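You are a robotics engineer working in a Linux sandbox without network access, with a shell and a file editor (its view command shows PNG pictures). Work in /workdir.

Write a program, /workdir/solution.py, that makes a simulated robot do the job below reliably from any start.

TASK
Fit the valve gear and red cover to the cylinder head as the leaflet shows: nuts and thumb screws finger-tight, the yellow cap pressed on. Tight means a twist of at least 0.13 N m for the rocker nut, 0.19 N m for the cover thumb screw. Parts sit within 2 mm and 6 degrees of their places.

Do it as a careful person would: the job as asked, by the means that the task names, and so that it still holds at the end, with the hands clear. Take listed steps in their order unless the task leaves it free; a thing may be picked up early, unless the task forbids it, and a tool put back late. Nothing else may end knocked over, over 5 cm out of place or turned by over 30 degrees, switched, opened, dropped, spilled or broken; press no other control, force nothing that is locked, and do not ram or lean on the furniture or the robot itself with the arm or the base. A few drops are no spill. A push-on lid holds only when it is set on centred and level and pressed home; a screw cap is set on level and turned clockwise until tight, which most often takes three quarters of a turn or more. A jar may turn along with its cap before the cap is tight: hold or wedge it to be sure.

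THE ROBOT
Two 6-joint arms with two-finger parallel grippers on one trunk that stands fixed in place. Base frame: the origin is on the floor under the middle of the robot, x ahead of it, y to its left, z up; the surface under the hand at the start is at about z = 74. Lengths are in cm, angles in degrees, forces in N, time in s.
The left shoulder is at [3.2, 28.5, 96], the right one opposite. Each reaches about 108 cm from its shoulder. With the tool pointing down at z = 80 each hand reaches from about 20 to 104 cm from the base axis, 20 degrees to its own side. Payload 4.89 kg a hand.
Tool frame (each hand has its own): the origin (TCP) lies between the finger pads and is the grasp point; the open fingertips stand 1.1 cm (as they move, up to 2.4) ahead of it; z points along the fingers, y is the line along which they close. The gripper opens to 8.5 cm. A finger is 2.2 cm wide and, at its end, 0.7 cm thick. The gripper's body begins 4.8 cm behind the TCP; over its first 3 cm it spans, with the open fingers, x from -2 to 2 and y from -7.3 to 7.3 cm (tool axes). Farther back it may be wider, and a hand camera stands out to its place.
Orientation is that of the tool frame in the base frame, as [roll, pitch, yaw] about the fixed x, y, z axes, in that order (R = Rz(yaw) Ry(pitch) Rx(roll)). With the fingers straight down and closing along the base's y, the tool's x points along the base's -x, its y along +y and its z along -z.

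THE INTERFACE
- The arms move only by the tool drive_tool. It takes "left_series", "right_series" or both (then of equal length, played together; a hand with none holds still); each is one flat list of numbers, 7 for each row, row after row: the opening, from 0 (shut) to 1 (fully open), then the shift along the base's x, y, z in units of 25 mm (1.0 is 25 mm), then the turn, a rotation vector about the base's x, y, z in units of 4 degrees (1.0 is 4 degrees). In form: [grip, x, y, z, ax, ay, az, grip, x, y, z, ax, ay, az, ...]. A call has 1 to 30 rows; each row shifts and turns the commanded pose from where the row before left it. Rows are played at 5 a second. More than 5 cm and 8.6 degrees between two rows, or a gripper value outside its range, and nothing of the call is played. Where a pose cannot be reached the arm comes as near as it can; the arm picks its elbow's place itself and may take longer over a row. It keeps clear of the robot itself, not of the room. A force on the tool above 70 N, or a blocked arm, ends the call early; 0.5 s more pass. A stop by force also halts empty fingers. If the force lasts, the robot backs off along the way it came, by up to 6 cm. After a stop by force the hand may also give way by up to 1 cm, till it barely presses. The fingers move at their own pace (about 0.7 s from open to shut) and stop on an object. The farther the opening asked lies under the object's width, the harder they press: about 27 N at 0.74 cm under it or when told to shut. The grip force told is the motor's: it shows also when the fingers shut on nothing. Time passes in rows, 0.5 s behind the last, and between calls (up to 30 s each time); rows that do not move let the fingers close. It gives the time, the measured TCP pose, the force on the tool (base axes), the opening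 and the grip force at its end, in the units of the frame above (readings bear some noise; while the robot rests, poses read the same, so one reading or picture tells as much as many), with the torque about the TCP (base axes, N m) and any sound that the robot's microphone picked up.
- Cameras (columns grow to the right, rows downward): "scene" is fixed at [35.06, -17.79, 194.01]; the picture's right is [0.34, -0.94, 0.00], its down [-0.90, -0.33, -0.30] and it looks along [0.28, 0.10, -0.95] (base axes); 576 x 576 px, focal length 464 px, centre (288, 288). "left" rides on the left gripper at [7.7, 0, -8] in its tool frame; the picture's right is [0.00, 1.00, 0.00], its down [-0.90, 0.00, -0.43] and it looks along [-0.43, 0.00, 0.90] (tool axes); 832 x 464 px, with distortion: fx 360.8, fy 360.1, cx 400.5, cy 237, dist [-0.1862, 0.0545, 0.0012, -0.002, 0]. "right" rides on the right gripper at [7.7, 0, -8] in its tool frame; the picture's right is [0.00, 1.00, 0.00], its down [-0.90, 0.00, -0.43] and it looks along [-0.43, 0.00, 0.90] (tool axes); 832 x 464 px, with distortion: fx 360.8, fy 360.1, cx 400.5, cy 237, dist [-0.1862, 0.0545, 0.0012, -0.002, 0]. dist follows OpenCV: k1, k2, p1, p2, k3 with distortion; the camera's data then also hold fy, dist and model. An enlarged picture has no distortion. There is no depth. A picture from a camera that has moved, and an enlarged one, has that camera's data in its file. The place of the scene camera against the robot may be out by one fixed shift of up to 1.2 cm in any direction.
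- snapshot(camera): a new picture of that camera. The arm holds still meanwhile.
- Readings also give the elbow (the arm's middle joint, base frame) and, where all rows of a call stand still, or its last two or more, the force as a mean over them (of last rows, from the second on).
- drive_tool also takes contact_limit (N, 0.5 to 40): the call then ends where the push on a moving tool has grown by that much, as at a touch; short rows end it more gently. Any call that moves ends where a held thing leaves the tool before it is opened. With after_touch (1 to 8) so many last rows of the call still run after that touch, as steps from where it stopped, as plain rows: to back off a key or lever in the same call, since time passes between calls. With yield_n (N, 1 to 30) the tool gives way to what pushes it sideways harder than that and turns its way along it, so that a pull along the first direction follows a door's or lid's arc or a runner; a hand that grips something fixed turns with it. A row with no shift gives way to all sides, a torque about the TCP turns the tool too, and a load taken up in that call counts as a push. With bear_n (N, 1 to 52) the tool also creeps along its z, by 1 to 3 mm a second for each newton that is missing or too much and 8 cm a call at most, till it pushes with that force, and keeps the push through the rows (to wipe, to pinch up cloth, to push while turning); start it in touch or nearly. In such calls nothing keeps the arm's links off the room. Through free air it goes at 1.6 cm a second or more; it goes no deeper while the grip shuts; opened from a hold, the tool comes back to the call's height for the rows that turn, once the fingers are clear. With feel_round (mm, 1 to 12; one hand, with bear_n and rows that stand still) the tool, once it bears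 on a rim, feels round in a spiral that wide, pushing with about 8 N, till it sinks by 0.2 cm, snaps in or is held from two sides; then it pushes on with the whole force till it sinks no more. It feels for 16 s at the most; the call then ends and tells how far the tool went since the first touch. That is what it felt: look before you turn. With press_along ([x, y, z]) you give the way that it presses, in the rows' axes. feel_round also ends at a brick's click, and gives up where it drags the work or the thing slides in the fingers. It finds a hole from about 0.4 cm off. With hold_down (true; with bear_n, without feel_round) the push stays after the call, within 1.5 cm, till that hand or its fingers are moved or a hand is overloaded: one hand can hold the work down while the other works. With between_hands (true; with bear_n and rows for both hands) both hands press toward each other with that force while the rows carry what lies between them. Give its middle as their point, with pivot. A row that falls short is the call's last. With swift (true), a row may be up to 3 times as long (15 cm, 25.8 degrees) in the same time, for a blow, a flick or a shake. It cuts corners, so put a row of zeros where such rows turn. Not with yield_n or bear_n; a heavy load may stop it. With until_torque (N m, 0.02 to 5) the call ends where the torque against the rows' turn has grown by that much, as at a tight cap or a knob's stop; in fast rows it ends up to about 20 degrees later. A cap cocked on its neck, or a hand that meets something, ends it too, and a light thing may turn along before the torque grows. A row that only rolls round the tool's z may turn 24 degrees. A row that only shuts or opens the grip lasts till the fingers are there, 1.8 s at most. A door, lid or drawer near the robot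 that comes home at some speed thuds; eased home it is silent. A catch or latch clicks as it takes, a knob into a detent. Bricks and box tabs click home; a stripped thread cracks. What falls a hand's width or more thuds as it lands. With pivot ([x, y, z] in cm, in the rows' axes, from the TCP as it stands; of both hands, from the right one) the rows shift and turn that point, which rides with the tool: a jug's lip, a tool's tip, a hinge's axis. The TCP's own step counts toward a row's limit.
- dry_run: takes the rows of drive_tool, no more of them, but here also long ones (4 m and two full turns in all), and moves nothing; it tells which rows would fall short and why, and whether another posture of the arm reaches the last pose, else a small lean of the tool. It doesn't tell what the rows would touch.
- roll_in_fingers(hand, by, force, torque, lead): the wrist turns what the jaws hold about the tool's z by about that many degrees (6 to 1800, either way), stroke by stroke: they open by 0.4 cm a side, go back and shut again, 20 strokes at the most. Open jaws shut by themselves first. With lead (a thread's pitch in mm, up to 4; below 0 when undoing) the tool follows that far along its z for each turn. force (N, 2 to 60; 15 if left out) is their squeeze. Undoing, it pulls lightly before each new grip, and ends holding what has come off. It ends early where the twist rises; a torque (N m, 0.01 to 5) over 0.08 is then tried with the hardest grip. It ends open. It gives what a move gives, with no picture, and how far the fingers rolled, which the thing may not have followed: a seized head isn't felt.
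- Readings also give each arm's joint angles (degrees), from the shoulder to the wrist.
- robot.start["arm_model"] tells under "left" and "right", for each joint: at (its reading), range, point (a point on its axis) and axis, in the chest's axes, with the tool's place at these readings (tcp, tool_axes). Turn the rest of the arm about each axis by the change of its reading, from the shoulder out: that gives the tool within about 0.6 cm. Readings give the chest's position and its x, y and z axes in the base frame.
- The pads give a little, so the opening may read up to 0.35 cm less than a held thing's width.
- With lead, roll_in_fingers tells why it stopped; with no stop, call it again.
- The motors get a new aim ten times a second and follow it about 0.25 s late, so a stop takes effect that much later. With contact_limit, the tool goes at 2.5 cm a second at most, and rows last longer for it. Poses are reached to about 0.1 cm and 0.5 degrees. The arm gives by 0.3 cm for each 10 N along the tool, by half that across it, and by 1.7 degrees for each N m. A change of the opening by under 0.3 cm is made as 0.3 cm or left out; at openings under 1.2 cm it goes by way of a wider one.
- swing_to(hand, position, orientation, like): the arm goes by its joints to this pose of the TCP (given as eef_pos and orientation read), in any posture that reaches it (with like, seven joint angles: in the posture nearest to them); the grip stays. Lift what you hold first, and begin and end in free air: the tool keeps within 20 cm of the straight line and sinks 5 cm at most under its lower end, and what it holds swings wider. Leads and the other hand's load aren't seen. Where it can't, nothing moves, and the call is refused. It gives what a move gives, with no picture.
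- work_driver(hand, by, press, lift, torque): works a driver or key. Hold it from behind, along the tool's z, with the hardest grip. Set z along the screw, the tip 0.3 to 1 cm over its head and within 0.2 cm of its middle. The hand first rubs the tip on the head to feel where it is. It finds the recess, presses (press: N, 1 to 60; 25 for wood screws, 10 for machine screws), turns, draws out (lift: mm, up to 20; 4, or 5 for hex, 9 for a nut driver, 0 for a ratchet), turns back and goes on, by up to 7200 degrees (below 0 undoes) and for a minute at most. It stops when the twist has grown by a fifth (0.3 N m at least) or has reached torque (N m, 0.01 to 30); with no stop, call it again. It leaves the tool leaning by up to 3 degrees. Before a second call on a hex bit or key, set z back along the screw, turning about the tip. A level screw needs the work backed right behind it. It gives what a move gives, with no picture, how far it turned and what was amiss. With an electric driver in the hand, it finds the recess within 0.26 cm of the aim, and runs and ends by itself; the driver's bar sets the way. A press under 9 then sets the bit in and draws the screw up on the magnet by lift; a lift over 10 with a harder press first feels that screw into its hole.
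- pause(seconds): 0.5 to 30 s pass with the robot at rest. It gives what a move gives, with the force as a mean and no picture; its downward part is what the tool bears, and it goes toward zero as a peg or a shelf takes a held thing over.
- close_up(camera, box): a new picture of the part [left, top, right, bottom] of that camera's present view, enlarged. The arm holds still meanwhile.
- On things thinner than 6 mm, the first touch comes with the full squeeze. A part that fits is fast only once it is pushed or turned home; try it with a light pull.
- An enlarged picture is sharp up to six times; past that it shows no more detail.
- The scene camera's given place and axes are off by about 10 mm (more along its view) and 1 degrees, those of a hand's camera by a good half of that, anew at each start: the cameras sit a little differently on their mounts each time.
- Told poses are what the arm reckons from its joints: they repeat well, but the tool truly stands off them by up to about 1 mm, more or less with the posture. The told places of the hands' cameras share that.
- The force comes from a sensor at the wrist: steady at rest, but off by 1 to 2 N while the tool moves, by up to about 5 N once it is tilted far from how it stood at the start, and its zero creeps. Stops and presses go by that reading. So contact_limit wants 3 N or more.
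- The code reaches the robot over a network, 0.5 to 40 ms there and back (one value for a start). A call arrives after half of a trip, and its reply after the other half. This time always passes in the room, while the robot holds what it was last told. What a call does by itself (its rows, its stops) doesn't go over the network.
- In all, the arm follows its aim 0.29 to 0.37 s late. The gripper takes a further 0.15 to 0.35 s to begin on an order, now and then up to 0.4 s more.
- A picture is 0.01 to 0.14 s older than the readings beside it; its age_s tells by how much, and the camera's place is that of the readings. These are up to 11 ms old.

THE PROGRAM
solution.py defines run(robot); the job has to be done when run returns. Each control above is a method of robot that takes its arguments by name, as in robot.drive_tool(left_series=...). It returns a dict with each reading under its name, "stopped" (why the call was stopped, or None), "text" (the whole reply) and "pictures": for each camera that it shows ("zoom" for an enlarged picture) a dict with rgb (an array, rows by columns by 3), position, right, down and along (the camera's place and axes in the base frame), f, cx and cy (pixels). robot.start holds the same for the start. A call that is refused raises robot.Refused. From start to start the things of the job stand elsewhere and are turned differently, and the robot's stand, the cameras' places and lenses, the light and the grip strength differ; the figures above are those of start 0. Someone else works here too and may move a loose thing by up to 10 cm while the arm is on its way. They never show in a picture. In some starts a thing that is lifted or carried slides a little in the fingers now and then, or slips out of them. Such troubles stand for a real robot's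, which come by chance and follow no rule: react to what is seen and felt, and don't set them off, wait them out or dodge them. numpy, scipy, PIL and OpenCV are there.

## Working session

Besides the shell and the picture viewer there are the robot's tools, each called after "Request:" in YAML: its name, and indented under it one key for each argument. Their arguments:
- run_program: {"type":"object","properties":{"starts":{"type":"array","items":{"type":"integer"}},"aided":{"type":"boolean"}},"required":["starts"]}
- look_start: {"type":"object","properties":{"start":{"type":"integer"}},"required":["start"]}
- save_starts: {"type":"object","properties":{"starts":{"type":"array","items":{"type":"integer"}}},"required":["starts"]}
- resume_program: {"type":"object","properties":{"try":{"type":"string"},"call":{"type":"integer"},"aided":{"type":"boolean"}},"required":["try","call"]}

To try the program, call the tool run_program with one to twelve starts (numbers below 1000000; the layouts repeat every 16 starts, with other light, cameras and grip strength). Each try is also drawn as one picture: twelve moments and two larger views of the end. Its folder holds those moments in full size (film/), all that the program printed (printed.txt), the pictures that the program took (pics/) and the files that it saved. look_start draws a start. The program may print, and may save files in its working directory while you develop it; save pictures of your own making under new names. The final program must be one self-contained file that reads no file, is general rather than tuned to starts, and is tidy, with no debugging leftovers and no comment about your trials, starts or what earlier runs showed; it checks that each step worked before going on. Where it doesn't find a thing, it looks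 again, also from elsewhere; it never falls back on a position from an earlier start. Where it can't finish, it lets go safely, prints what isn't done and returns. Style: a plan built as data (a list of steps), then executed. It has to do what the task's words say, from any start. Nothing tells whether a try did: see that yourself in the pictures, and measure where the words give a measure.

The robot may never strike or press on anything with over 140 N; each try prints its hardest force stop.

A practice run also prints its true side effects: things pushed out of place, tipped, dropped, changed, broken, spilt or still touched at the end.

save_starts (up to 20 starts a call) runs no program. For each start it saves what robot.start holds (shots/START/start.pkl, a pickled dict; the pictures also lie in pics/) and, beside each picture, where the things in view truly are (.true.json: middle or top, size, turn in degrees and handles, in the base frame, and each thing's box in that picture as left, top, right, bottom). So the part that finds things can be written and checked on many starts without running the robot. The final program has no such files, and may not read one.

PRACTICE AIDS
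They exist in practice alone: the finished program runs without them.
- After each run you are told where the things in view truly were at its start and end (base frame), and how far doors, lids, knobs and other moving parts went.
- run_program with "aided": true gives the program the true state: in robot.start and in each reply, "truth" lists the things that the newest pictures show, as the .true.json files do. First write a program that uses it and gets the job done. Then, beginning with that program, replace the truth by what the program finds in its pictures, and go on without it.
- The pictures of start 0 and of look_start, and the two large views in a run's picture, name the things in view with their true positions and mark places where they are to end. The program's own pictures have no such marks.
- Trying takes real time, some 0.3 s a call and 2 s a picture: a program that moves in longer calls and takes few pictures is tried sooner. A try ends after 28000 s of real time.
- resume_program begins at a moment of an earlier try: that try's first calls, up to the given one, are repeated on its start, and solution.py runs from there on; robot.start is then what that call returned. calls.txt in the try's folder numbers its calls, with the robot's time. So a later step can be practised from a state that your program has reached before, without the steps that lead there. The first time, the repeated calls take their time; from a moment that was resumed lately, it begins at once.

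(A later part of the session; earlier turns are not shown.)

View /workdir/view/a.png

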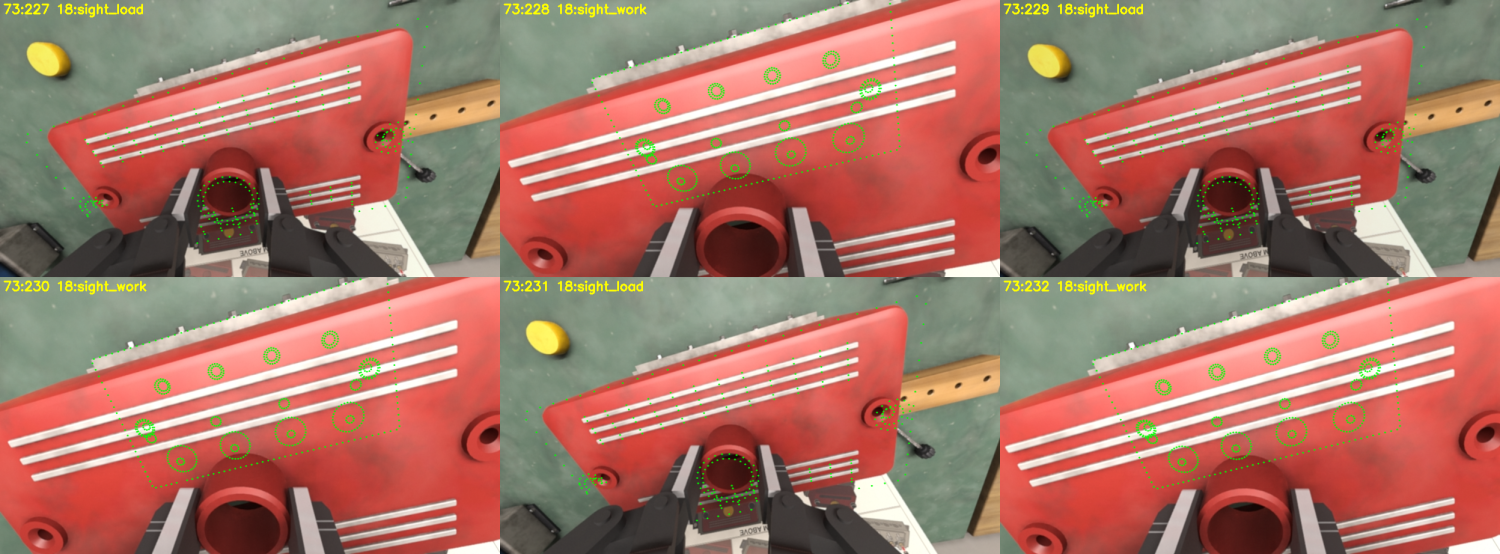

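```bash
cd /workdir; cat mk.sh; wc -l src/*; cat src/10_geometry* src/20_shapes*
```

```text
#!/bin/bash
cd /workdir; cat src/[0-9]*.py "$@" > solution.py; python -m py_compile solution.py && echo ok
  108 src/10_geometry.py
  376 src/20_shapes.py
  282 src/30_vision.py
  180 src/40_arm.py
  155 src/50_bench.py
  181 src/60_robot.py
  131 src/70_planning.py
  345 src/80_fitter.py
 1758 total
"""Fit the valve gear, the red cover and the yellow cap to the cylinder head.

Everything is found by matching edge models to the pictures of the hand cameras, which are first
calibrated on the head itself. Lengths are in cm, angles in degrees, forces in N, twists in N m.
"""
from contextlib import suppress
from copy import copy
from dataclasses import dataclass, replace
from functools import cache, cached_property
from itertools import product, takewhile
from typing import Callable

import cv2
import numpy as np
from scipy.ndimage import gaussian_filter
from scipy.optimize import least_squares
from scipy.spatial import ConvexHull
from scipy.spatial.transform import Rotation

TABLE = 74.0
X, Y, Z = np.eye(3)


class Trouble(Exception):
    """Something did not work out; the text says what."""


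class Moved(Trouble):
    """A thing is not quite where it should be, but it is known where it is."""


# ---------------------------------------------------------------- geometry

def turn(vector):
    """The rotation matrix for a rotation vector in degrees."""
    return Rotation.from_rotvec(np.array(vector, float), degrees=True).as_matrix()


def turn_vector(matrix):
    return Rotation.from_matrix(matrix).as_rotvec(degrees=True)


def unit(vector):
    return vector / np.linalg.norm(vector)


def angle_between(a, b):
    return np.degrees(np.arctan2(np.linalg.norm(np.cross(a, b)), a @ b))


def turn_onto(a, b):
    """The shortest rotation that takes direction a to direction b."""
    return turn(unit(np.cross(a, b) + 1e-12) * angle_between(a, b))


def wrap(angle, period=360):
    return (angle + period / 2) % period - period / 2


def grid(*axes):
    return np.stack(np.meshgrid(*axes, indexing="ij"), -1).reshape(-1, len(axes))


def span(low, high, step):
    """Evenly spaced values from low to high, at most step apart."""
    return np.linspace(low, high, int(np.ceil((high - low) / step - 1e-6)) + 1)


BALL = np.array([unit(p) for p in grid(*[(-1, 0, 1)] * 3) if p.any()])       # directions all round


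class Pose:
    """A frame with origin p and axes R; @ composes frames and carries points."""

    def __init__(self, p=(0, 0, 0), R=np.eye(3)):
        self.p, self.R = np.array(p, float), R

    def __matmul__(self, other):
        if isinstance(other, Pose):
            return Pose(self @ other.p, self.R @ other.R)
        return np.asarray(other) @ self.R.T + self.p

    def inverse(self):
        return Pose(-self.p @ self.R, self.R.T)

    def shifted(self, shift):
        return Pose(self.p + shift, self.R)

    def raised(self, height):
        return self.shifted(height * Z)

    def turned(self, matrix, about):
        return Pose(about + matrix @ (self.p - about), matrix @ self.R)

    @property
    def axis(self):
        return self.R[:, 2]

    @property
    def yaw(self):
        return np.degrees(np.arctan2(-self.R[0, 1], self.R[1, 1]))


def pointing_down(yaw, tilt=0):
    """Tool axes; yaw 0 has the camera on the robot's side, tilt swings the fingers toward it."""
    return turn(yaw * Z) @ turn(tilt * Y) @ np.diag([-1.0, 1, -1])


# ---------------------------------------------------------------- what the things look like
# An edge sample is a row of: point, tangent, the normals of the two faces that meet there (it
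# shows if either faces the camera), and for the rim of a round body its radius and bearing.

MAT, GREY, WARM, RED, DARK, OTHER, ANY = 1, 2, 4, 8, 16, 32, 63      # tints; warm are brass, wood and yellow


def edge_rows(points, tangents, face, wall):
    """Samples of a level edge on a top (face 1) or bottom (-1), with an outer wall or without."""
    faces = np.tile(face * Z, (len(points), 1))
    walls = np.cross(tangents, Z) if wall else faces
    return np.c_[points, tangents, faces, walls, np.zeros((len(points), 2))]


def circle(radius, z, at=(0, 0), face=1, wall=False, arc=(0, 360), count=20):
    angles = np.radians(arc[0] + (arc[1] - arc[0]) * (np.arange(count) + 0.5) / count)
    outward = np.c_[np.cos(angles), np.sin(angles), np.zeros(count)]
    return edge_rows([*at, z] + radius * outward, np.cross(Z, outward), face, wall)


def shoulder(radius, z, count):
    """A top edge that is so rounded that it shows only as an outline, on the far side."""
    rows = circle(radius, z, wall=True, count=count)
    rows[:, 6:12] = np.tile(0.3 * Z - rows[:, 9:12], 2)
    return rows


def line(a, b, face=1, wall=False, count=10):
    a, b = np.array(a, float), np.array(b, float)
    points = a + (b - a) * (np.arange(count)[:, None] + 0.5) / count
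    return edge_rows(points, np.tile(unit(b - a), (count, 1)), face, wall)


def polygon(corners, z, face=1, wall=False, spacing=0.25):
    return np.vstack([line([*a, z], [*b, z], face, wall, round(np.hypot(*np.subtract(b, a)) / spacing))
                      for a, b in zip(corners, np.roll(corners, -1, 0))])


def rectangle(x, y):
    return [(x, -y), (x, y), (-x, y), (-x, -y)]


def hexagon(flat):
    return [(turn((30 + 60 * k) * Z) @ X)[:2] * flat / np.cos(np.pi / 6) for k in range(6)]


def round_rim(radius, heights, bearings=(0, 180), at=(0, 0)):
    """The outline of an upright round body: both sides of a barrel, or a ball's end."""
    return np.array([[*at, z, *Z, *X, *-X, radius, np.radians(bearing)] for z in heights for bearing in bearings])


def rib(at, heights, face, wall):
    """An upright edge between two faces."""
    return np.array([[*at, z, *Z, *face, *wall, 0, 0] for z in heights])


def rocker_outline(z, face):
    return np.vstack(
        [circle(0.73, z, (x, 0), face, True, (bearing - 80, bearing + 80), 10) for x, bearing in ((3.6, 0), (-2.4, 180))]
        + [line(*[(x, y * side, z) for x, y in ends[::side]], face, True, count) for side in (-1, 1)
           for ends, count in ((((3.6, 0.73), (1.0, 0.95)), 10), (((-1.0, 0.9), (-2.4, 0.73)), 6))])


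def rocker_flank(side):
    """What shows on one side of a rocker: the hub, and the lip that guides it on the valve."""
    return np.vstack(
        [rib((x, y * side), span(low, high, 0.09), side * Y, side * Y)
         for x, y, low, high in ((-0.56, 0.95, 0.4, 1.0), (0.6, 0.93, 0.4, 1.0), (3.17, 0.68, 0.05, 0.23), (4.0, 0.68, 0.05, 0.23))]
        + [line(*[(x, 0.68 * side, 0) for x in (4.0, 3.17)[::side]], -1, True, 6),
           circle(1.1, 0.3, face=-1, wall=True, arc=(90 * side - 30, 90 * side + 30), count=5)])


def box(x, y, z):
    return grid(x, y, z).astype(float)


def drum(radius, z, at=(0, 0), sides=8):
    return np.array([(*at, height) + radius * outward for height in z for outward in around(0, 360 // sides)])


def around(first, step):
    """Level directions at even steps."""
    return tuple(turn(bearing * Z) @ X for bearing in range(first, first + 360, step))


@dataclass(eq=False)
class Pinch:
    """A place where the fingers can hold a shape."""
    height: float                       # on the shape's z axis
    width: float
    drop: float                         # how far the fingertips may reach below it
    closings: tuple = around(0, 15)     # the lines along which they may close
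    past: float = np.inf                # how far they may reach past it
    skew: float = 0.0                   # by how much they turn the shape as they close
    offset: float = 0.0                 # along the shape's x axis

    @property
    def point(self):
        return self.height * Z + self.offset * X

    @property
    def opening(self):
        """How wide the fingers stand on their way to it."""
        return round(self.width + 0.9 + 0.055 * abs(self.skew), 1)


@dataclass(eq=False)
class Shape:
    name: str
    edges: np.ndarray
    solids: list                        # the corner points of convex pieces
    tints: dict                         # tint -> points that show it; it is sought by the first
    mark: float = 0.0                   # the height of the point that it is sought and turned by
    rests: tuple = (0,)                 # the tilts of its z axis with which it lies, the usual one first
    leans: tuple = ()                   # those with which it may lie propped up
    pivots: tuple = (Y,)                # the axes about which it tips over
    symmetry: float = 360               # the turn about z after which it looks the same; 0 if round
    swing: float = 180                  # how far it may stand turned from the robot's heading
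    fair: float = 0.8                   # how well its edges match when it is seen as usual
    pinches: tuple = ()

    @property
    def radius(self):
        return np.linalg.norm(self.edges[:, :3] - self.mark * Z, axis=1).max()

    @cached_property
    def planes(self):
        return [np.unique(ConvexHull(solid).equations.round(4), axis=0) for solid in self.solids]

    def lying(self, tilt):
        """The ways in which it lies on the table with this tilt, but for its place and its yaw."""
        pivots = self.pivots if tilt % 180 else self.pivots[:1]
        return [Thing(self, Pose(R=turn(tilt * pivot))).grounded() for pivot in pivots]


@dataclass(eq=False)
class Thing:
    shape: Shape
    pose: Pose
    score: float = 0.0
    seat: Pose = None                   # its place on the head, once it is fitted

    @property
    def point(self):
        return self.pose @ (self.shape.mark * Z)

    @property
    def corners(self):
        return self.pose @ np.vstack(self.shape.solids)

    @property
    def skin(self):
        """Points all over the boxes round its pieces."""
        return self.pose @ skin([np.c_[solid.min(0), solid.max(0)] for solid in self.shape.solids], 1.0)

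    @property
    def solids(self):
        """The corners of each convex piece, and the normals and offsets of its faces."""
        for corners, planes in zip(self.shape.solids, self.shape.planes):
            normals = planes[:, :3] @ self.pose.R.T
            yield self.pose @ corners, normals, planes[:, 3] - normals @ self.pose.p

    @property
    def middle(self):
        return (self.corners.min(0) + self.corners.max(0)) / 2

    @property
    def tilt(self):
        return angle_between(self.pose.axis, Z)

    @property
    def rest(self):
        """The nearest tilt with which it could lie by itself."""
        return min(self.shape.rests, key=lambda rest: abs(rest - self.tilt))

    @property
    def usual(self):
        """Whether it lies in its usual way."""
        return abs(self.tilt - self.shape.rests[0]) < 5

    @property
    def propped(self):
        return np.abs(self.corners - self.toppled().corners).max() > 0.35

    def moved(self, pose):
        return replace(self, pose=pose)

    def grounded(self, floor=TABLE):
        return self.moved(self.pose.raised(floor - self.corners[:, 2].min()))

    def toppled(self):
        """The thing as it lies once it has dropped into its nearest rest."""
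        tipping = turn((self.rest - self.tilt) * unit(np.cross(Z, self.pose.axis) + 1e-12))
        return self.moved(self.pose.turned(tipping, self.point)).grounded()


STATIONS = (-7.2, -2.4, 2.4, 7.2)       # along the head, whose frame lies in the middle of its deck
BOSSES = (-9.6, 9.6)
HOLE_X, STUD_X, VALVE_X = -2.8, -0.4, 3.2
DECK, STUD_TOP, BOSS_TOP = 5.8, 5.84, 1.21

HEAD = Shape(
    "cylinder head",
    edges=np.vstack(
        [rows for y in STATIONS for rows in (
            circle(0.635, 0, (HOLE_X, y)), circle(0.428, -0.19, (HOLE_X, y), count=14),
            circle(0.34, STUD_TOP, (STUD_X, y), count=14),
            circle(1.255, 2.165, (VALVE_X, y), count=32), circle(0.313, 2.67, (VALVE_X, y), count=10))]
        + [rows for y in BOSSES for rows in (
            circle(0.805, BOSS_TOP, (0, y)), circle(0.683, BOSS_TOP, (0, y)), circle(0.307, 0.81, (0, y), count=10))]
        + [polygon(rectangle(6.4, 12), 0, spacing=0.55)]),
    solids=[box((-6.5, 6.5), (-12.1, 12.1), (-DECK, 0)), box((-6, 6), (-13.4, 13.4), (-DECK, -0.3)),
            box((-7, -6), (-10.2, 10.2), (-3.6, -2.2)), box((-4.5, 4.5), (-15.3, 15.3), (-DECK, -4.6))]
    + [solid for y in STATIONS for solid in (
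        drum(0.4, (0, STUD_TOP), (STUD_X, y)), drum(0.95, (0, 2.5), (STUD_X, y)), drum(1.3, (0, 2.7), (VALVE_X, y)))]
    + [drum(0.8, (0, BOSS_TOP), (0, y)) for y in BOSSES],
    tints={GREY: grid((-6, -3, 0, 3, 6), span(-11.5, 11.5, 3), [0])}, swing=45)

LEAFLET = Shape(
    "leaflet",
    edges=np.vstack([line((0, -21, 0.2), (0, 21, 0.2), count=60)]
                    + [line((0, y, 0.2), (9, y, 15.8), count=20) for y in (-21, 21)]),
    solids=[np.vstack([box((-0.2, 30), (-21, 21), [0]), box([15], (-21, 21), [26.4])])],
    tints={GREY: grid([0.35], span(-20, 20, 2), [0.8]), MAT: grid([-1.5], span(-20, 20, 2), [0])}, swing=45)

BLOCK_HOLES = (-10, -6, -2, 2, 6, 10)
BLOCK = Shape(
    "pushrod block",
    edges=np.vstack([polygon(rectangle(2.8, 12.15), 3.14, spacing=0.6)]
                    + [circle(0.47, 3.14, (0, y), count=6) for y in BLOCK_HOLES]),
    solids=[box((-2.8, 2.8), (-12.15, 12.15), (0, 3.14))],
    tints={WARM: grid((-2, 2), span(-11, 11, 2), [3.14])}, mark=3.14, symmetry=180)

PUSHROD = Shape(
    "pushrod",
    edges=np.vstack([round_rim(0.4, span(0.5, 6.7, 0.25)), round_rim(0.4, [6.8], span(15, 165, 15)),
                     round_rim(0.4, [0.4], span(195, 345, 15))]),
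    solids=[drum(0.4, (1.8 * k, 1.8 * k + 1.8)) for k in range(4)],
    tints={GREY: grid([0], [0], span(0.5, 6.7, 0.5))},
    mark=6.2, rests=(90,), leans=range(80, 20, -10), symmetry=0, fair=0.5, pinches=(Pinch(6.2, 0.8, 0.9),))
ROD_TIP = replace(PUSHROD, edges=np.vstack([round_rim(0.4, span(0.5, 1.5, 0.25)), round_rim(0.4, [0.4], span(187, 353, 10))]))

ROCKER = Shape(
    "rocker",
    edges=np.vstack(
        [circle(1.1, 1.5, wall=True, count=28), circle(0.435, 1.5, count=28), circle(0.35, 1.28, (-2.4, 0), count=10),
         rocker_outline(1.07, 1), rocker_outline(0.3, -1), rocker_flank(1), rocker_flank(-1), circle(0.435, 0.3, face=-1),
         circle(0.73, 0, (-2.4, 0), -1, True), circle(0.55, 0, (-2.4, 0), -1, count=14), round_rim(0.73, (0.05, 0.2), at=(-2.4, 0))]),
    solids=[drum(1.12, (0.3, 1.5), sides=12), np.vstack([drum(0.75, (0, 1.2), (x, 0)) for x in (-2.4, 3.6)])],
    tints={GREY: grid((-1.6, 1.6, 2.4, 3.2), (-0.3, 0.3), [1.07]), WARM: circle(0.12, 1.3, (-2.4, 0), count=4)[:, :3]},
    mark=0.85, rests=(0, 90, 180), pivots=(X, -X), fair=0.75,
    pinches=(*(Pinch(0.85, 2.4, 0.6, around(90 + skew, 180), skew=skew) for skew in (0, 25, -25, 50, -50)),
             Pinch(0.7, 7.5, 0.5, (X, -X), offset=0.6), Pinch(0.85, 1.3, 0.6, (Z, -Z))))

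COLLAR = Shape(
    "collar",
    edges=np.vstack([round_rim(1.0, (0.25, 0.5, 0.75))] + [rows for face in (1, -1) for rows in (
        circle(1.0, 0.5 + 0.41 * face, face=face, wall=True, count=28),
        circle(0.56, 0.5 + 0.5 * face, face=face), circle(0.45, 0.5 + 0.37 * face, face=face))]),
    solids=[drum(1.0, (0, 1.0), sides=12)],
    tints={WARM: circle(0.76, 0.95, count=12)[:, :3]},
    mark=0.6, rests=(0, 90), symmetry=0, pinches=(Pinch(0.6, 2.0, 0.38), Pinch(0.5, 1.0, 0.6, (Z, -Z))))

NUT = Shape(
    "nut",
    edges=np.vstack([rib(corner, span(0.2, 1.2, 0.25), turn(60 * k * Z) @ X, turn(60 * (k + 1) * Z) @ X)
                     for k, corner in enumerate(hexagon(0.85))] + [rows for face in (1, -1) for rows in (
        polygon(hexagon(0.85), 0.7 + 0.6 * face, face, wall=True), polygon(hexagon(0.767), 0.7 + 0.7 * face, face),
        circle(0.427, 0.7 + 0.7 * face, face=face, count=36))]),
    solids=[np.array([[*corner, z] for corner in hexagon(0.85) for z in (0, 1.4)])],
    tints={GREY | RED: circle(0.62, 1.4, count=12)[:, :3]},         # it mirrors the cover
    mark=0.8, rests=(0, 90), symmetry=60, fair=0.72,
    pinches=(Pinch(0.8, 1.7, 0.55, around(0, 60)), Pinch(0.7, 1.9, 0.55, around(30, 60)), Pinch(0.7, 1.4, 0.55, (Z, -Z))))

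COVER = Shape(
    "cover",
    edges=np.vstack(
        [circle(1.55, 9.8, count=28), circle(1.28, 9.8, count=28), polygon(rectangle(5.68, 11.1), 7.05, spacing=0.9)]
        + [rows for y in BOSSES for rows in (
            circle(0.94, 7.5, (0, y), count=14), circle(0.586, 7.5, (0, y), count=14), circle(0.32, 7.18, (0, y), count=10))]
        + [line((side * x + rim, -8, 7.37), (side * x + rim, 8, 7.37), count=12)
           for side, x, rim in product((-1, 1), (2.8, 3.6, 4.4), (-0.135, 0.135))]),
    solids=[box((-5.8, 5.8), (-11.2, 11.2), (0, 7.4)), drum(1.65, (0, 9.8))],
    tints={RED: grid((-2, 2, -5.1, 5.1), span(-9, 9, 3), [7.3])},
    mark=8.7, symmetry=180, pinches=(Pinch(8.7, 3.3, 1.1),))

SCREW = Shape(
    "thumb screw",
    edges=np.vstack([round_rim(0.24, span(0.2, 1.3, 0.14)), round_rim(0.26, span(1.7, 7.2, 0.42)),
                     round_rim(1.375, span(8.2, 9.05, 0.12)), circle(1.15, 9.33, wall=True, count=22)]
                    + [circle(radius, z, face=-1, wall=True, count=count)
                       for radius, z, count in ((0.17, 0, 14), (0.22, 1.37, 6), (0.78, 7.48, 16), (1.37, 8.05, 22))]),
    solids=[np.vstack([drum(1.38, (8.05, 9.35), sides=12), drum(0.8, [7.5], sides=12)])]
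    + [drum(0.25, (1.9 * k, 1.9 * k + 1.9)) for k in range(4)],
    tints={DARK: circle(0.6, 8.7, count=8)[:, :3], MAT: grid([0], (-1, 1), span(-0.5, 5.5, 1))},
    mark=8.7, rests=(81.9,), leans=(93, 104, *range(70, 10, -6)), symmetry=0, fair=0.55,
    pinches=(Pinch(8.7, 2.7, 1.2), Pinch(5.9, 0.55, 0.7), Pinch(8.42, 1.85, 1.2, (Z, -Z), past=-0.4)))

CAP = Shape(
    "cap",
    edges=np.vstack([shoulder(2.23, 1.8, 48), circle(2.25, 0, face=-1, wall=True, count=48), round_rim(2.25, (0.4, 0.9, 1.4))]),
    solids=[drum(2.25, (0, 1.9), sides=12)],
    tints={WARM: circle(1.4, 1.9, count=12)[:, :3]},
    mark=1.1, rests=(0, 90, 180), symmetry=0, pinches=(Pinch(1.1, 4.5, 0.75),))


# ---------------------------------------------------------------- the gripper and what is in its way

def finger_reach(opening):
    """How far the fingertips stand ahead of the TCP."""
    return np.interp(opening, (0, 2.5, 4, 6, 8.5), (2.4, 2.35, 2.2, 1.9, 1.1))


def finger_boxes(opening):
    tip, half = finger_reach(opening), opening / 2
    return [(x, (side * half, side * (half + thick)), (tip - back, tip - front))
            for side in (-1, 1)
            for x, thick, front, back in (((-1.1, 1.1), 0.7, 0, 3.9), ((-1.1, 1.1), 1.4, 0.65, 3.9),
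                                          ((-1.45, 1.45), 3.45, 3.7, 7))]


HAND_BOXES = (((-2.3, 2.3), (-7.5, 7.5), (-10, -4.8)), ((-4.2, 4.2), (-4.2, 4.2), (-17, -10)),
              ((-5.9, -3), (-2, 2), (-12.8, -8.1)), ((3, 10.4), (-1.8, 1.8), (-12.2, -7.6)))


def skin(boxes, step):
    """Points all over the faces of some boxes."""
    faces = []
    for limits in boxes:
        axes = [span(*sorted(pair), step) for pair in limits]
        faces += [grid(*axes[:k], axes[k][[0, -1]], *axes[k + 1:]) for k in range(3)]
    return np.unique(np.vstack(faces).round(3), axis=0)


HAND_SKIN = skin(HAND_BOXES, 1.5)


@cache
def gripper_skin(opening):
    return np.vstack([skin(finger_boxes(opening), 0.75), HAND_SKIN])


@cache
def fingers(opening):
    return Shape("fingers", None, [box(*limits) for limits in finger_boxes(opening)], {})


def entry(eye, rays, normals, offsets):
    """After how many of its lengths each ray from the eye enters a convex solid; infinite if never."""
    slopes = rays @ normals.T + 1e-9
    crossings = -(normals @ eye + offsets) / slopes
    first, last = np.where(slopes < 0, crossings, 0).max(-1), np.where(slopes > 0, crossings, np.inf).min(-1)
    return np.where(first < last, first, np.inf)


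class Obstacles:
    """Some things as convex solids."""

    def __init__(self, things):
        self.solids = [solid for thing in things for solid in thing.solids]
        self.low, self.high = (np.reshape([bound(corners, 0) for corners, _, _ in self.solids], (-1, 3)) for bound in (np.min, np.max))

    def gaps(self, points, most=3.0):
        """Each point's distance from the nearest solid (below 0 inside), counted up to most."""
        gaps = np.full(len(points), float(most))
        if len(points):
            for k in np.flatnonzero(np.all((self.high + most > points.min(0)) & (self.low - most < points.max(0)), 1)):
                near = np.flatnonzero(points[:, 2] < self.high[k, 2] + most)
                _, normals, offsets = self.solids[k]
                gaps[near] = np.minimum(gaps[near], (points[near] @ normals.T + offsets).max(1))
        return gaps

    def in_sight(self, point, eye):
        return all(entry(eye, point - eye, normals, offsets) > 1 for _, normals, offsets in self.solids)
```

```bash
cd /workdir; cat src/30_vision*
```

```text
# ---------------------------------------------------------------- seeing
# Places and directions in a picture are complex numbers, column + i row.

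class View:
    """An undistorted picture from a hand's camera; a close one is judged by its edges alone."""

    def __init__(self, picture, arm, close):
        self.arm, self.close, self.rgb = arm, close, np.asarray(picture["rgb"])
        self.f, self.centre = picture["f"], complex(picture["cx"], picture["cy"])
        axes = Rotation.from_matrix(np.c_[picture["right"], picture["down"], picture["along"]])
        self.tool = Pose(arm.pose.p, axes.as_matrix() @ CAMERA.R.T)
        self.cache = {}
        self.depths = np.zeros(np.array(self.rgb.shape[:2]) // 2, np.float32)    # only what is nearer counts
        self.depths[2:-2, 2:-2] = np.inf
        self.hide(Thing(fingers(round(arm.opening, 1)), self.tool), 0.08)

    def hide(self, thing, margin):
        """Leave a thing, and all that is behind it, out of account."""
        rows, columns = self.depths.shape
        for corners, normals, offsets in thing.moved(self.camera.inverse() @ thing.pose).solids:
            if corners[:, 2].max() > 1:
                around = (corners[:, None] + margin * BALL).reshape(-1, 3)
                places = (self.f * around[:, :2] / np.maximum(around[:, 2:], 0.1) + (self.centre.real, self.centre.imag)) / 2
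                (left, top), (right, bottom) = np.clip([places.min(0), places.max(0) + 2], 0, (columns, rows)).astype(int)
                pixels = 2 * (np.arange(left, right) + 1j * np.arange(top, bottom)[:, None]) + 0.5 + 0.5j - self.centre
                rays = np.dstack([pixels.real / self.f, pixels.imag / self.f, np.ones(pixels.shape)])
                patch = self.depths[top:bottom, left:right]
                np.minimum(patch, entry(np.zeros(3), rays, normals, offsets - margin), out=patch)

    def without(self, things, margin=0.25):
        view = copy(self)
        view.depths = self.depths.copy()
        for thing in things:
            view.hide(thing, margin)
        return view

    @property
    def camera(self):
        return self.tool @ self.arm.mount

    def project(self, points):
        """Where points lie in the picture, and whether they show there."""
        x, y, depth = np.moveaxis(self.camera.inverse() @ points, -1, 0)
        places = self.f * (x + 1j * y) / np.maximum(depth, 1) + self.centre
        return places, (depth > 1) & (depth < lookup(self.depths, places / 2))

    def trace(self, edges, axes, origins, camera=None):
        """Places, normals and weights (0 if hidden) of a shape's edges, a row for each origin; and px per cm."""
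        camera = (camera or self.camera).inverse()
        edges = edges.astype(np.float32)
        points, tangents, face, wall = (edges[:, k:k + 3] @ (camera.R @ axes).T.astype(np.float32) for k in (0, 3, 6, 9))
        origins = (camera @ origins).astype(np.float32)
        x, y, depth = (origins[:, k, None] + points[:, k] for k in range(3))
        depth = np.maximum(depth, 1)
        rays = (x + 1j * y) / depth
        along = tangents[:, 0] + 1j * tangents[:, 1] - rays * tangents[:, 2]
        length = np.abs(along) + 1e-9
        normals = along / length * np.exp(1j * (edges[:, 13] - np.pi / 2)).astype(np.complex64)
        scale = np.float32(self.f) / depth
        places = np.float32(self.f) * rays + np.complex64(self.centre) + edges[:, 12] * scale * normals
        facing = np.minimum(*(origins @ normal.T + (points * normal).sum(1) for normal in (face, wall))) < -0.15 * depth
        facing |= edges[:, 12] > 0
        return places, normals, length * (facing & (length > 0.15) & (depth < lookup(self.depths, places / 2))), scale

    def level(self, pixels):
        """The picture shrunk by about so many pixels: the factor, its log colours, its edge directions."""
        shrink = 2 ** (max(0, round(2 * np.log2(pixels))) / 2)
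        if shrink not in self.cache:
            small = cv2.resize(self.rgb, None, fx=1 / shrink, fy=1 / shrink, interpolation=cv2.INTER_AREA)
            logs = np.log(cv2.GaussianBlur(small.astype(np.float32), (0, 0), 0.7) + 25)
            slope = cv2.Scharr(logs, -1, 1, 0, scale=1 / 32) + 1j * cv2.Scharr(logs, -1, 0, 1, scale=1 / 32)
            doubled, strength = (slope ** 2).mean(2), (np.abs(slope) ** 2).mean(2)
            real, imag, strength = (cv2.GaussianBlur(part, (0, 0), 0.8) for part in (doubled.real, doubled.imag, strength))
            self.cache[shrink] = logs, (real + 1j * imag) / (strength + 0.025 ** 2)
        return shrink, *self.cache[shrink]

    def chroma(self):
        """Red and blue against green, as logarithms."""
        logs = np.log(cv2.GaussianBlur(self.rgb.astype(np.float32), (0, 0), max(1, self.f / 800)) + 5)
        return logs[..., ::2] - logs[..., 1:2]

    def mat_chroma(self):
        """The commonest colour on the bench in front of the robot."""
        places, shown = self.project(grid(span(45, 80, 0.5), span(-35, 35, 0.5), [TABLE]))
        counts, *bins = np.histogram2d(*lookup(self.chroma(), places[shown]).T, bins=[np.arange(-0.6, 0.6, 0.01)] * 2)
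        peak = np.unravel_index(cv2.GaussianBlur(counts, (0, 0), 3).argmax(), counts.shape)
        return np.array([axis[index] + 0.005 for axis, index in zip(bins, peak)])

    def tints(self, points):
        """The tint that shows at each point, judged against the colour of the mat; 0 where it is hidden."""
        places, shown = self.project(points)
        if self.close:
            return ANY * shown
        if "tints" not in self.cache:
            red, blue = (self.chroma() - self.arm.mat).transpose(2, 0, 1)
            kinds = [(red > 0.6) & (blue > -0.3), red - blue > 0.38, (blue > 0.35) | (red < -0.3), red + 0.5 * blue > 0.1]
            tints = np.select(kinds, [RED, WARM, OTHER, GREY], MAT).astype(np.uint8)
            green = cv2.GaussianBlur(self.rgb[..., 1], (0, 0), max(1, self.f / 800))
            tints[(tints == GREY) & (green < 0.7 * np.median(green))] |= DARK
            tints[(tints <= GREY) & (green > 205)] = GREY | WARM    # glaring steel or brass looks white
            self.cache["tints"] = tints
        return lookup(self.cache["tints"], places) * shown

    def edge_offsets(self, places, normals, reach):
        """How far along each normal the best edge lies within reach pixels, and how clear it is."""
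        shrink, logs, _ = self.level(reach / 5)
        steps = np.arange(-np.ceil(reach / shrink) - 1, np.ceil(reach / shrink) + 1.1, 0.5)
        probes = ((places + 0.5 + 0.5j) / shrink - 0.5 - 0.5j)[:, None] + steps * normals[:, None]
        profile = sum(cv2.remap(logs, strip.real.astype(np.float32), strip.imag.astype(np.float32),
                                cv2.INTER_LINEAR, borderMode=cv2.BORDER_REPLICATE)
                      for strip in (probes + 1j * side * normals[:, None] for side in (-2, 0, 2))) / 3
        slope = np.linalg.norm(np.diff(np.exp(profile / 2), axis=1), axis=2)
        slope, steps = slope[:, 1:] + slope[:, :-1], steps[1:-1]
        before, here, after = slope[:, :-2], slope[:, 1:-1], slope[:, 2:]
        merit = here * ((here >= before) & (here > after)) * np.exp(-(steps[1:-1] * shrink / reach) ** 2)
        best = np.arange(len(places)), merit.argmax(1)
        vertex = 0.25 * (before - after)[best] / np.minimum((before - 2 * here + after)[best], -1e-6)
        return (steps[1:-1][best[1]] + np.clip(vertex, -0.5, 0.5)) * shrink, np.clip(merit[best] / 0.5, 0, 1) ** 2


def lookup(image, places):
    rows = np.clip(places.imag + 0.5, 0, image.shape[0] - 1).astype(np.int32)
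    columns = np.clip(places.real + 0.5, 0, image.shape[1] - 1).astype(np.int32)
    return image[rows, columns]


def match(views, shape, turns, spots, blur):
    """How well a shape agrees with the views, for each turn with its mark at each spot.

    Gives the agreement of the edges and that of the worst matched tint, both from 0 to 1.
    The tints are known only for the shape's usual rest.
    """
    edges, tints = np.zeros((3, len(turns), len(spots))), np.zeros((len(shape.tints), 2, len(turns), len(spots)))
    for view in views:
        shown = np.any([view.project(spots + 0.6 * shape.radius * side)[1] for side in (0 * X, X, Y, Z, -X, -Y)], 0)
        if not shown.any():
            continue
        depth = np.median((view.camera.inverse() @ spots[shown])[:, 2])
        shrink, _, directions = view.level(blur * view.f / max(depth, 1) / 1.2)
        for chunk, (k, axes) in product(np.array_split(np.flatnonzero(shown), 1 + shown.sum() // 1500), enumerate(turns)):
            origins = spots[chunk] - shape.mark * axes[:, 2]
            places, normals, weights, _ = view.trace(shape.edges, axes, origins)
            found = lookup(directions, (places + 0.5 + 0.5j) / shrink - 0.5 - 0.5j)
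            edges[:, k, chunk] += ((found * normals.conj() ** 2).real * weights).sum(1), weights.sum(1), (weights > 0).sum(1)
            usual = abs(angle_between(axes[:, 2], Z) - shape.rests[0]) < 5
            for sums, (tint, probes) in zip(tints, shape.tints.items() if usual else ()):
                seen = view.tints(origins[:, None] + probes @ axes.T)
                sums[:, k, chunk] += (seen & tint > 0).sum(1), (seen > 0).sum(1)
    expected = 0.3 * len(shape.edges) * max(1, 0.8 * sum(view.close for view in views))
    return edges[0] / (edges[1] + 1e-9) * np.minimum(1, edges[2] / expected), ((tints[:, 0] + 0.1) / (tints[:, 1] + 0.1)).min(0)


def refine(views, thing, spread, reaches, frame=np.eye(3), mount_spread=(0,) * 6):
    """Fit a thing to the edges in the views; reaches (cm) are the searches from coarse to fine.

    The spread (3 shifts and 3 turns about its mark, in the axes of the frame) says how far it
    may lie from its present pose. With a mount_spread the camera's mount is fitted too, and kept.
    """
    spread = np.r_[spread, mount_spread]
    free, state = np.flatnonzero(spread), np.zeros(12)

    def placed(values):
        return thing.pose.turned(turn(frame @ values[3:6]), thing.point).shifted(frame @ values[:3])

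    def traced(values):
        pose, remount = placed(values), Pose(values[6:9], turn(values[9:]))
        return [[part[0] for part in view.trace(thing.shape.edges, pose.R, pose.p[None], view.camera @ remount)]
                for view in views]

    for reach in reaches:
        here, nudged = traced(state), [traced(state + 0.02 * np.eye(12)[k]) for k in free]
        slopes, offsets, weights, widths = [], [], [], []
        for index, (view, (places, normals, lengths, scale)) in enumerate(zip(views, here)):
            if not (visible := lengths > 0).any():
                continue
            places, normals, scale = places[visible], normals[visible], scale[visible]
            pixels = max(reach * scale.mean(), 2.0)
            offset, weight = view.edge_offsets(places, normals, pixels)
            moves = np.array([other[index][0][visible] - places for other in nudged]) / 0.02
            slopes.append(((moves * normals.conj()).real / scale).T)
            offsets.append(offset / scale)
            weights.append(weight / (0.025 ** 2 + (0.6 / scale) ** 2) / np.sqrt(len(places)))
            widths.append(pixels / scale)
        if not slopes:
            break
        slopes, offsets, weights, widths = map(np.concatenate, (slopes, offsets, weights, widths))
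        change = np.zeros(len(free))
        for share in (1, 0.5, 0.33, 0.33):
            trust = weights / (1 + ((offsets - slopes @ change) / (share * widths)) ** 2) ** 2
            change = np.linalg.solve(slopes.T @ (slopes * trust[:, None]) + np.diag(spread[free] ** -2.0),
                                     slopes.T @ (trust * offsets) - state[free] / spread[free] ** 2)
        state[free] += change
    views[0].arm.mount @= Pose(state[6:9], turn(state[9:]))
    return thing.moved(placed(state))


def sketch(shape, count):
    """The shape with at most so many edge samples."""
    return replace(shape, edges=shape.edges[np.unique(np.linspace(0, len(shape.edges) - 1, count).astype(int))])


def yaw_step(shape, step):
    """The turn that moves the shape's ends by about one step."""
    return min(15, np.degrees(1.3 * step / shape.radius))


def best_poses(views, shape, turns, spots, step, most):
    """The best few matches among the turns and spots, well apart from each other."""
    edges, tints = match(views, sketch(shape, 90), turns, spots, 0.6 * step)
    scores = edges * (0.3 + 0.7 * tints)
    best, found = scores.max(0), []
    for _ in range(most):
        index = best.argmax()
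        axes = turns[scores[:, index].argmax()]
        found.append(Thing(shape, Pose(spots[index] - shape.mark * axes[:, 2], axes), best[index]))
        best[np.linalg.norm(spots - spots[index], axis=1) < 3.5 * step] = -1
    return found


def tint_share(views, tint, points):
    """The share of the views of each point that show this tint there; nan where there is none."""
    seen = np.array([view.tints(points) for view in views])
    with np.errstate(invalid="ignore"):
        return (seen & tint > 0).sum(0) / (seen > 0).sum(0)


def tinted(views, shape, area, step):
    """Those points of an area of the table over which the views show the first tint of a shape."""
    xs, ys = (span(*ends, step) for ends in area)
    points = grid(xs, ys, [TABLE])
    shares = tint_share(views, next(iter(shape.tints)), points + (shape.lying(shape.rests[0])[0].point[2] - TABLE) * Z)
    return points[gaussian_filter(np.nan_to_num(shares).reshape(len(xs), len(ys)), 1.8).ravel() > 0.27]


def search(views, shape, tilt, points, step, most, obstacles=Obstacles([])):
    """The best few matches for a shape that lies with this tilt, its mark over one of these points of a floor."""
    samples, limit = shape.lying(tilt), min(shape.swing, 180 if tilt % 180 else shape.symmetry / 2)
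    turns = [turn(yaw * Z) @ sample.pose.R for sample in samples for yaw in span(-limit, limit, yaw_step(shape, step))]
    spots = points + (samples[0].point[2] - TABLE) * Z
    spots = spots[obstacles.gaps(spots) > 0]
    return best_poses(views, shape, turns, spots, step, most) if len(spots) else []


def home_in(views, thing, step, finest, width=3, heights=(0,)):
    """Better a match on ever finer grids around it."""
    while step >= finest:
        turns = [turn(k * yaw_step(thing.shape, step) * Z) @ thing.pose.R for k in range(-2, 3)]
        if not thing.shape.symmetry and abs(thing.pose.axis[2]) > 0.99:
            turns = [thing.pose.R]
        offsets = step * np.arange(-width, width + 1)
        thing = best_poses(views, thing.shape, turns, thing.point + grid(offsets, offsets, heights), step, 1)[0]
        step, width, heights = step / 2, 3, np.divide(heights, 2)
    return thing


def fit_mount(views, head):
    """Fit the camera's mount and the head's pose to where each view by itself puts the head."""
    arm, marks, sightings = views[0].arm, box((-6, 6), (-12, 12), (0, 3)), []
    for view in views:
        own = home_in([view], head, 0.4, 0.2, 10, (-1.2, 0, 1.2))
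        own = refine([view], own, (1, 1, 1, 2, 2, 2), (0.4, 0.3, 0.2, 0.1))
        if judge([view], own)[0] > 0.4:
            sightings.append((view, view.project(own.pose @ marks)[0]))
    if len(sightings) < 5:
        return False

    def misfit(values):
        arm.mount = CAMERA @ Pose(values[:3], turn(values[3:6]))
        head.pose = Pose(values[6:9], turn(values[9] * Z))
        errors = [(view.project(head.pose @ marks)[0] - places) * 250 / view.f for view, places in sightings]
        return np.r_[np.concatenate(errors).view(float), values[:6]]

    misfit(least_squares(misfit, np.r_[np.zeros(6), head.pose.p, head.pose.yaw], loss="soft_l1").x)
    head.pose = refine(views, head, (1, 1, 1, 0, 0, 2), (0.2, 0.1, 0.06, 0.04, 0.04), mount_spread=(1,) * 6).pose
    return np.median([judge([view], head)[0] for view in views]) > 0.55


def judge(views, thing, blur=0.05):
    """How well a thing's edges and tints agree with the views."""
    return [part[0, 0] for part in match(views, thing.shape, [thing.pose.R], thing.point[None], blur)]
```

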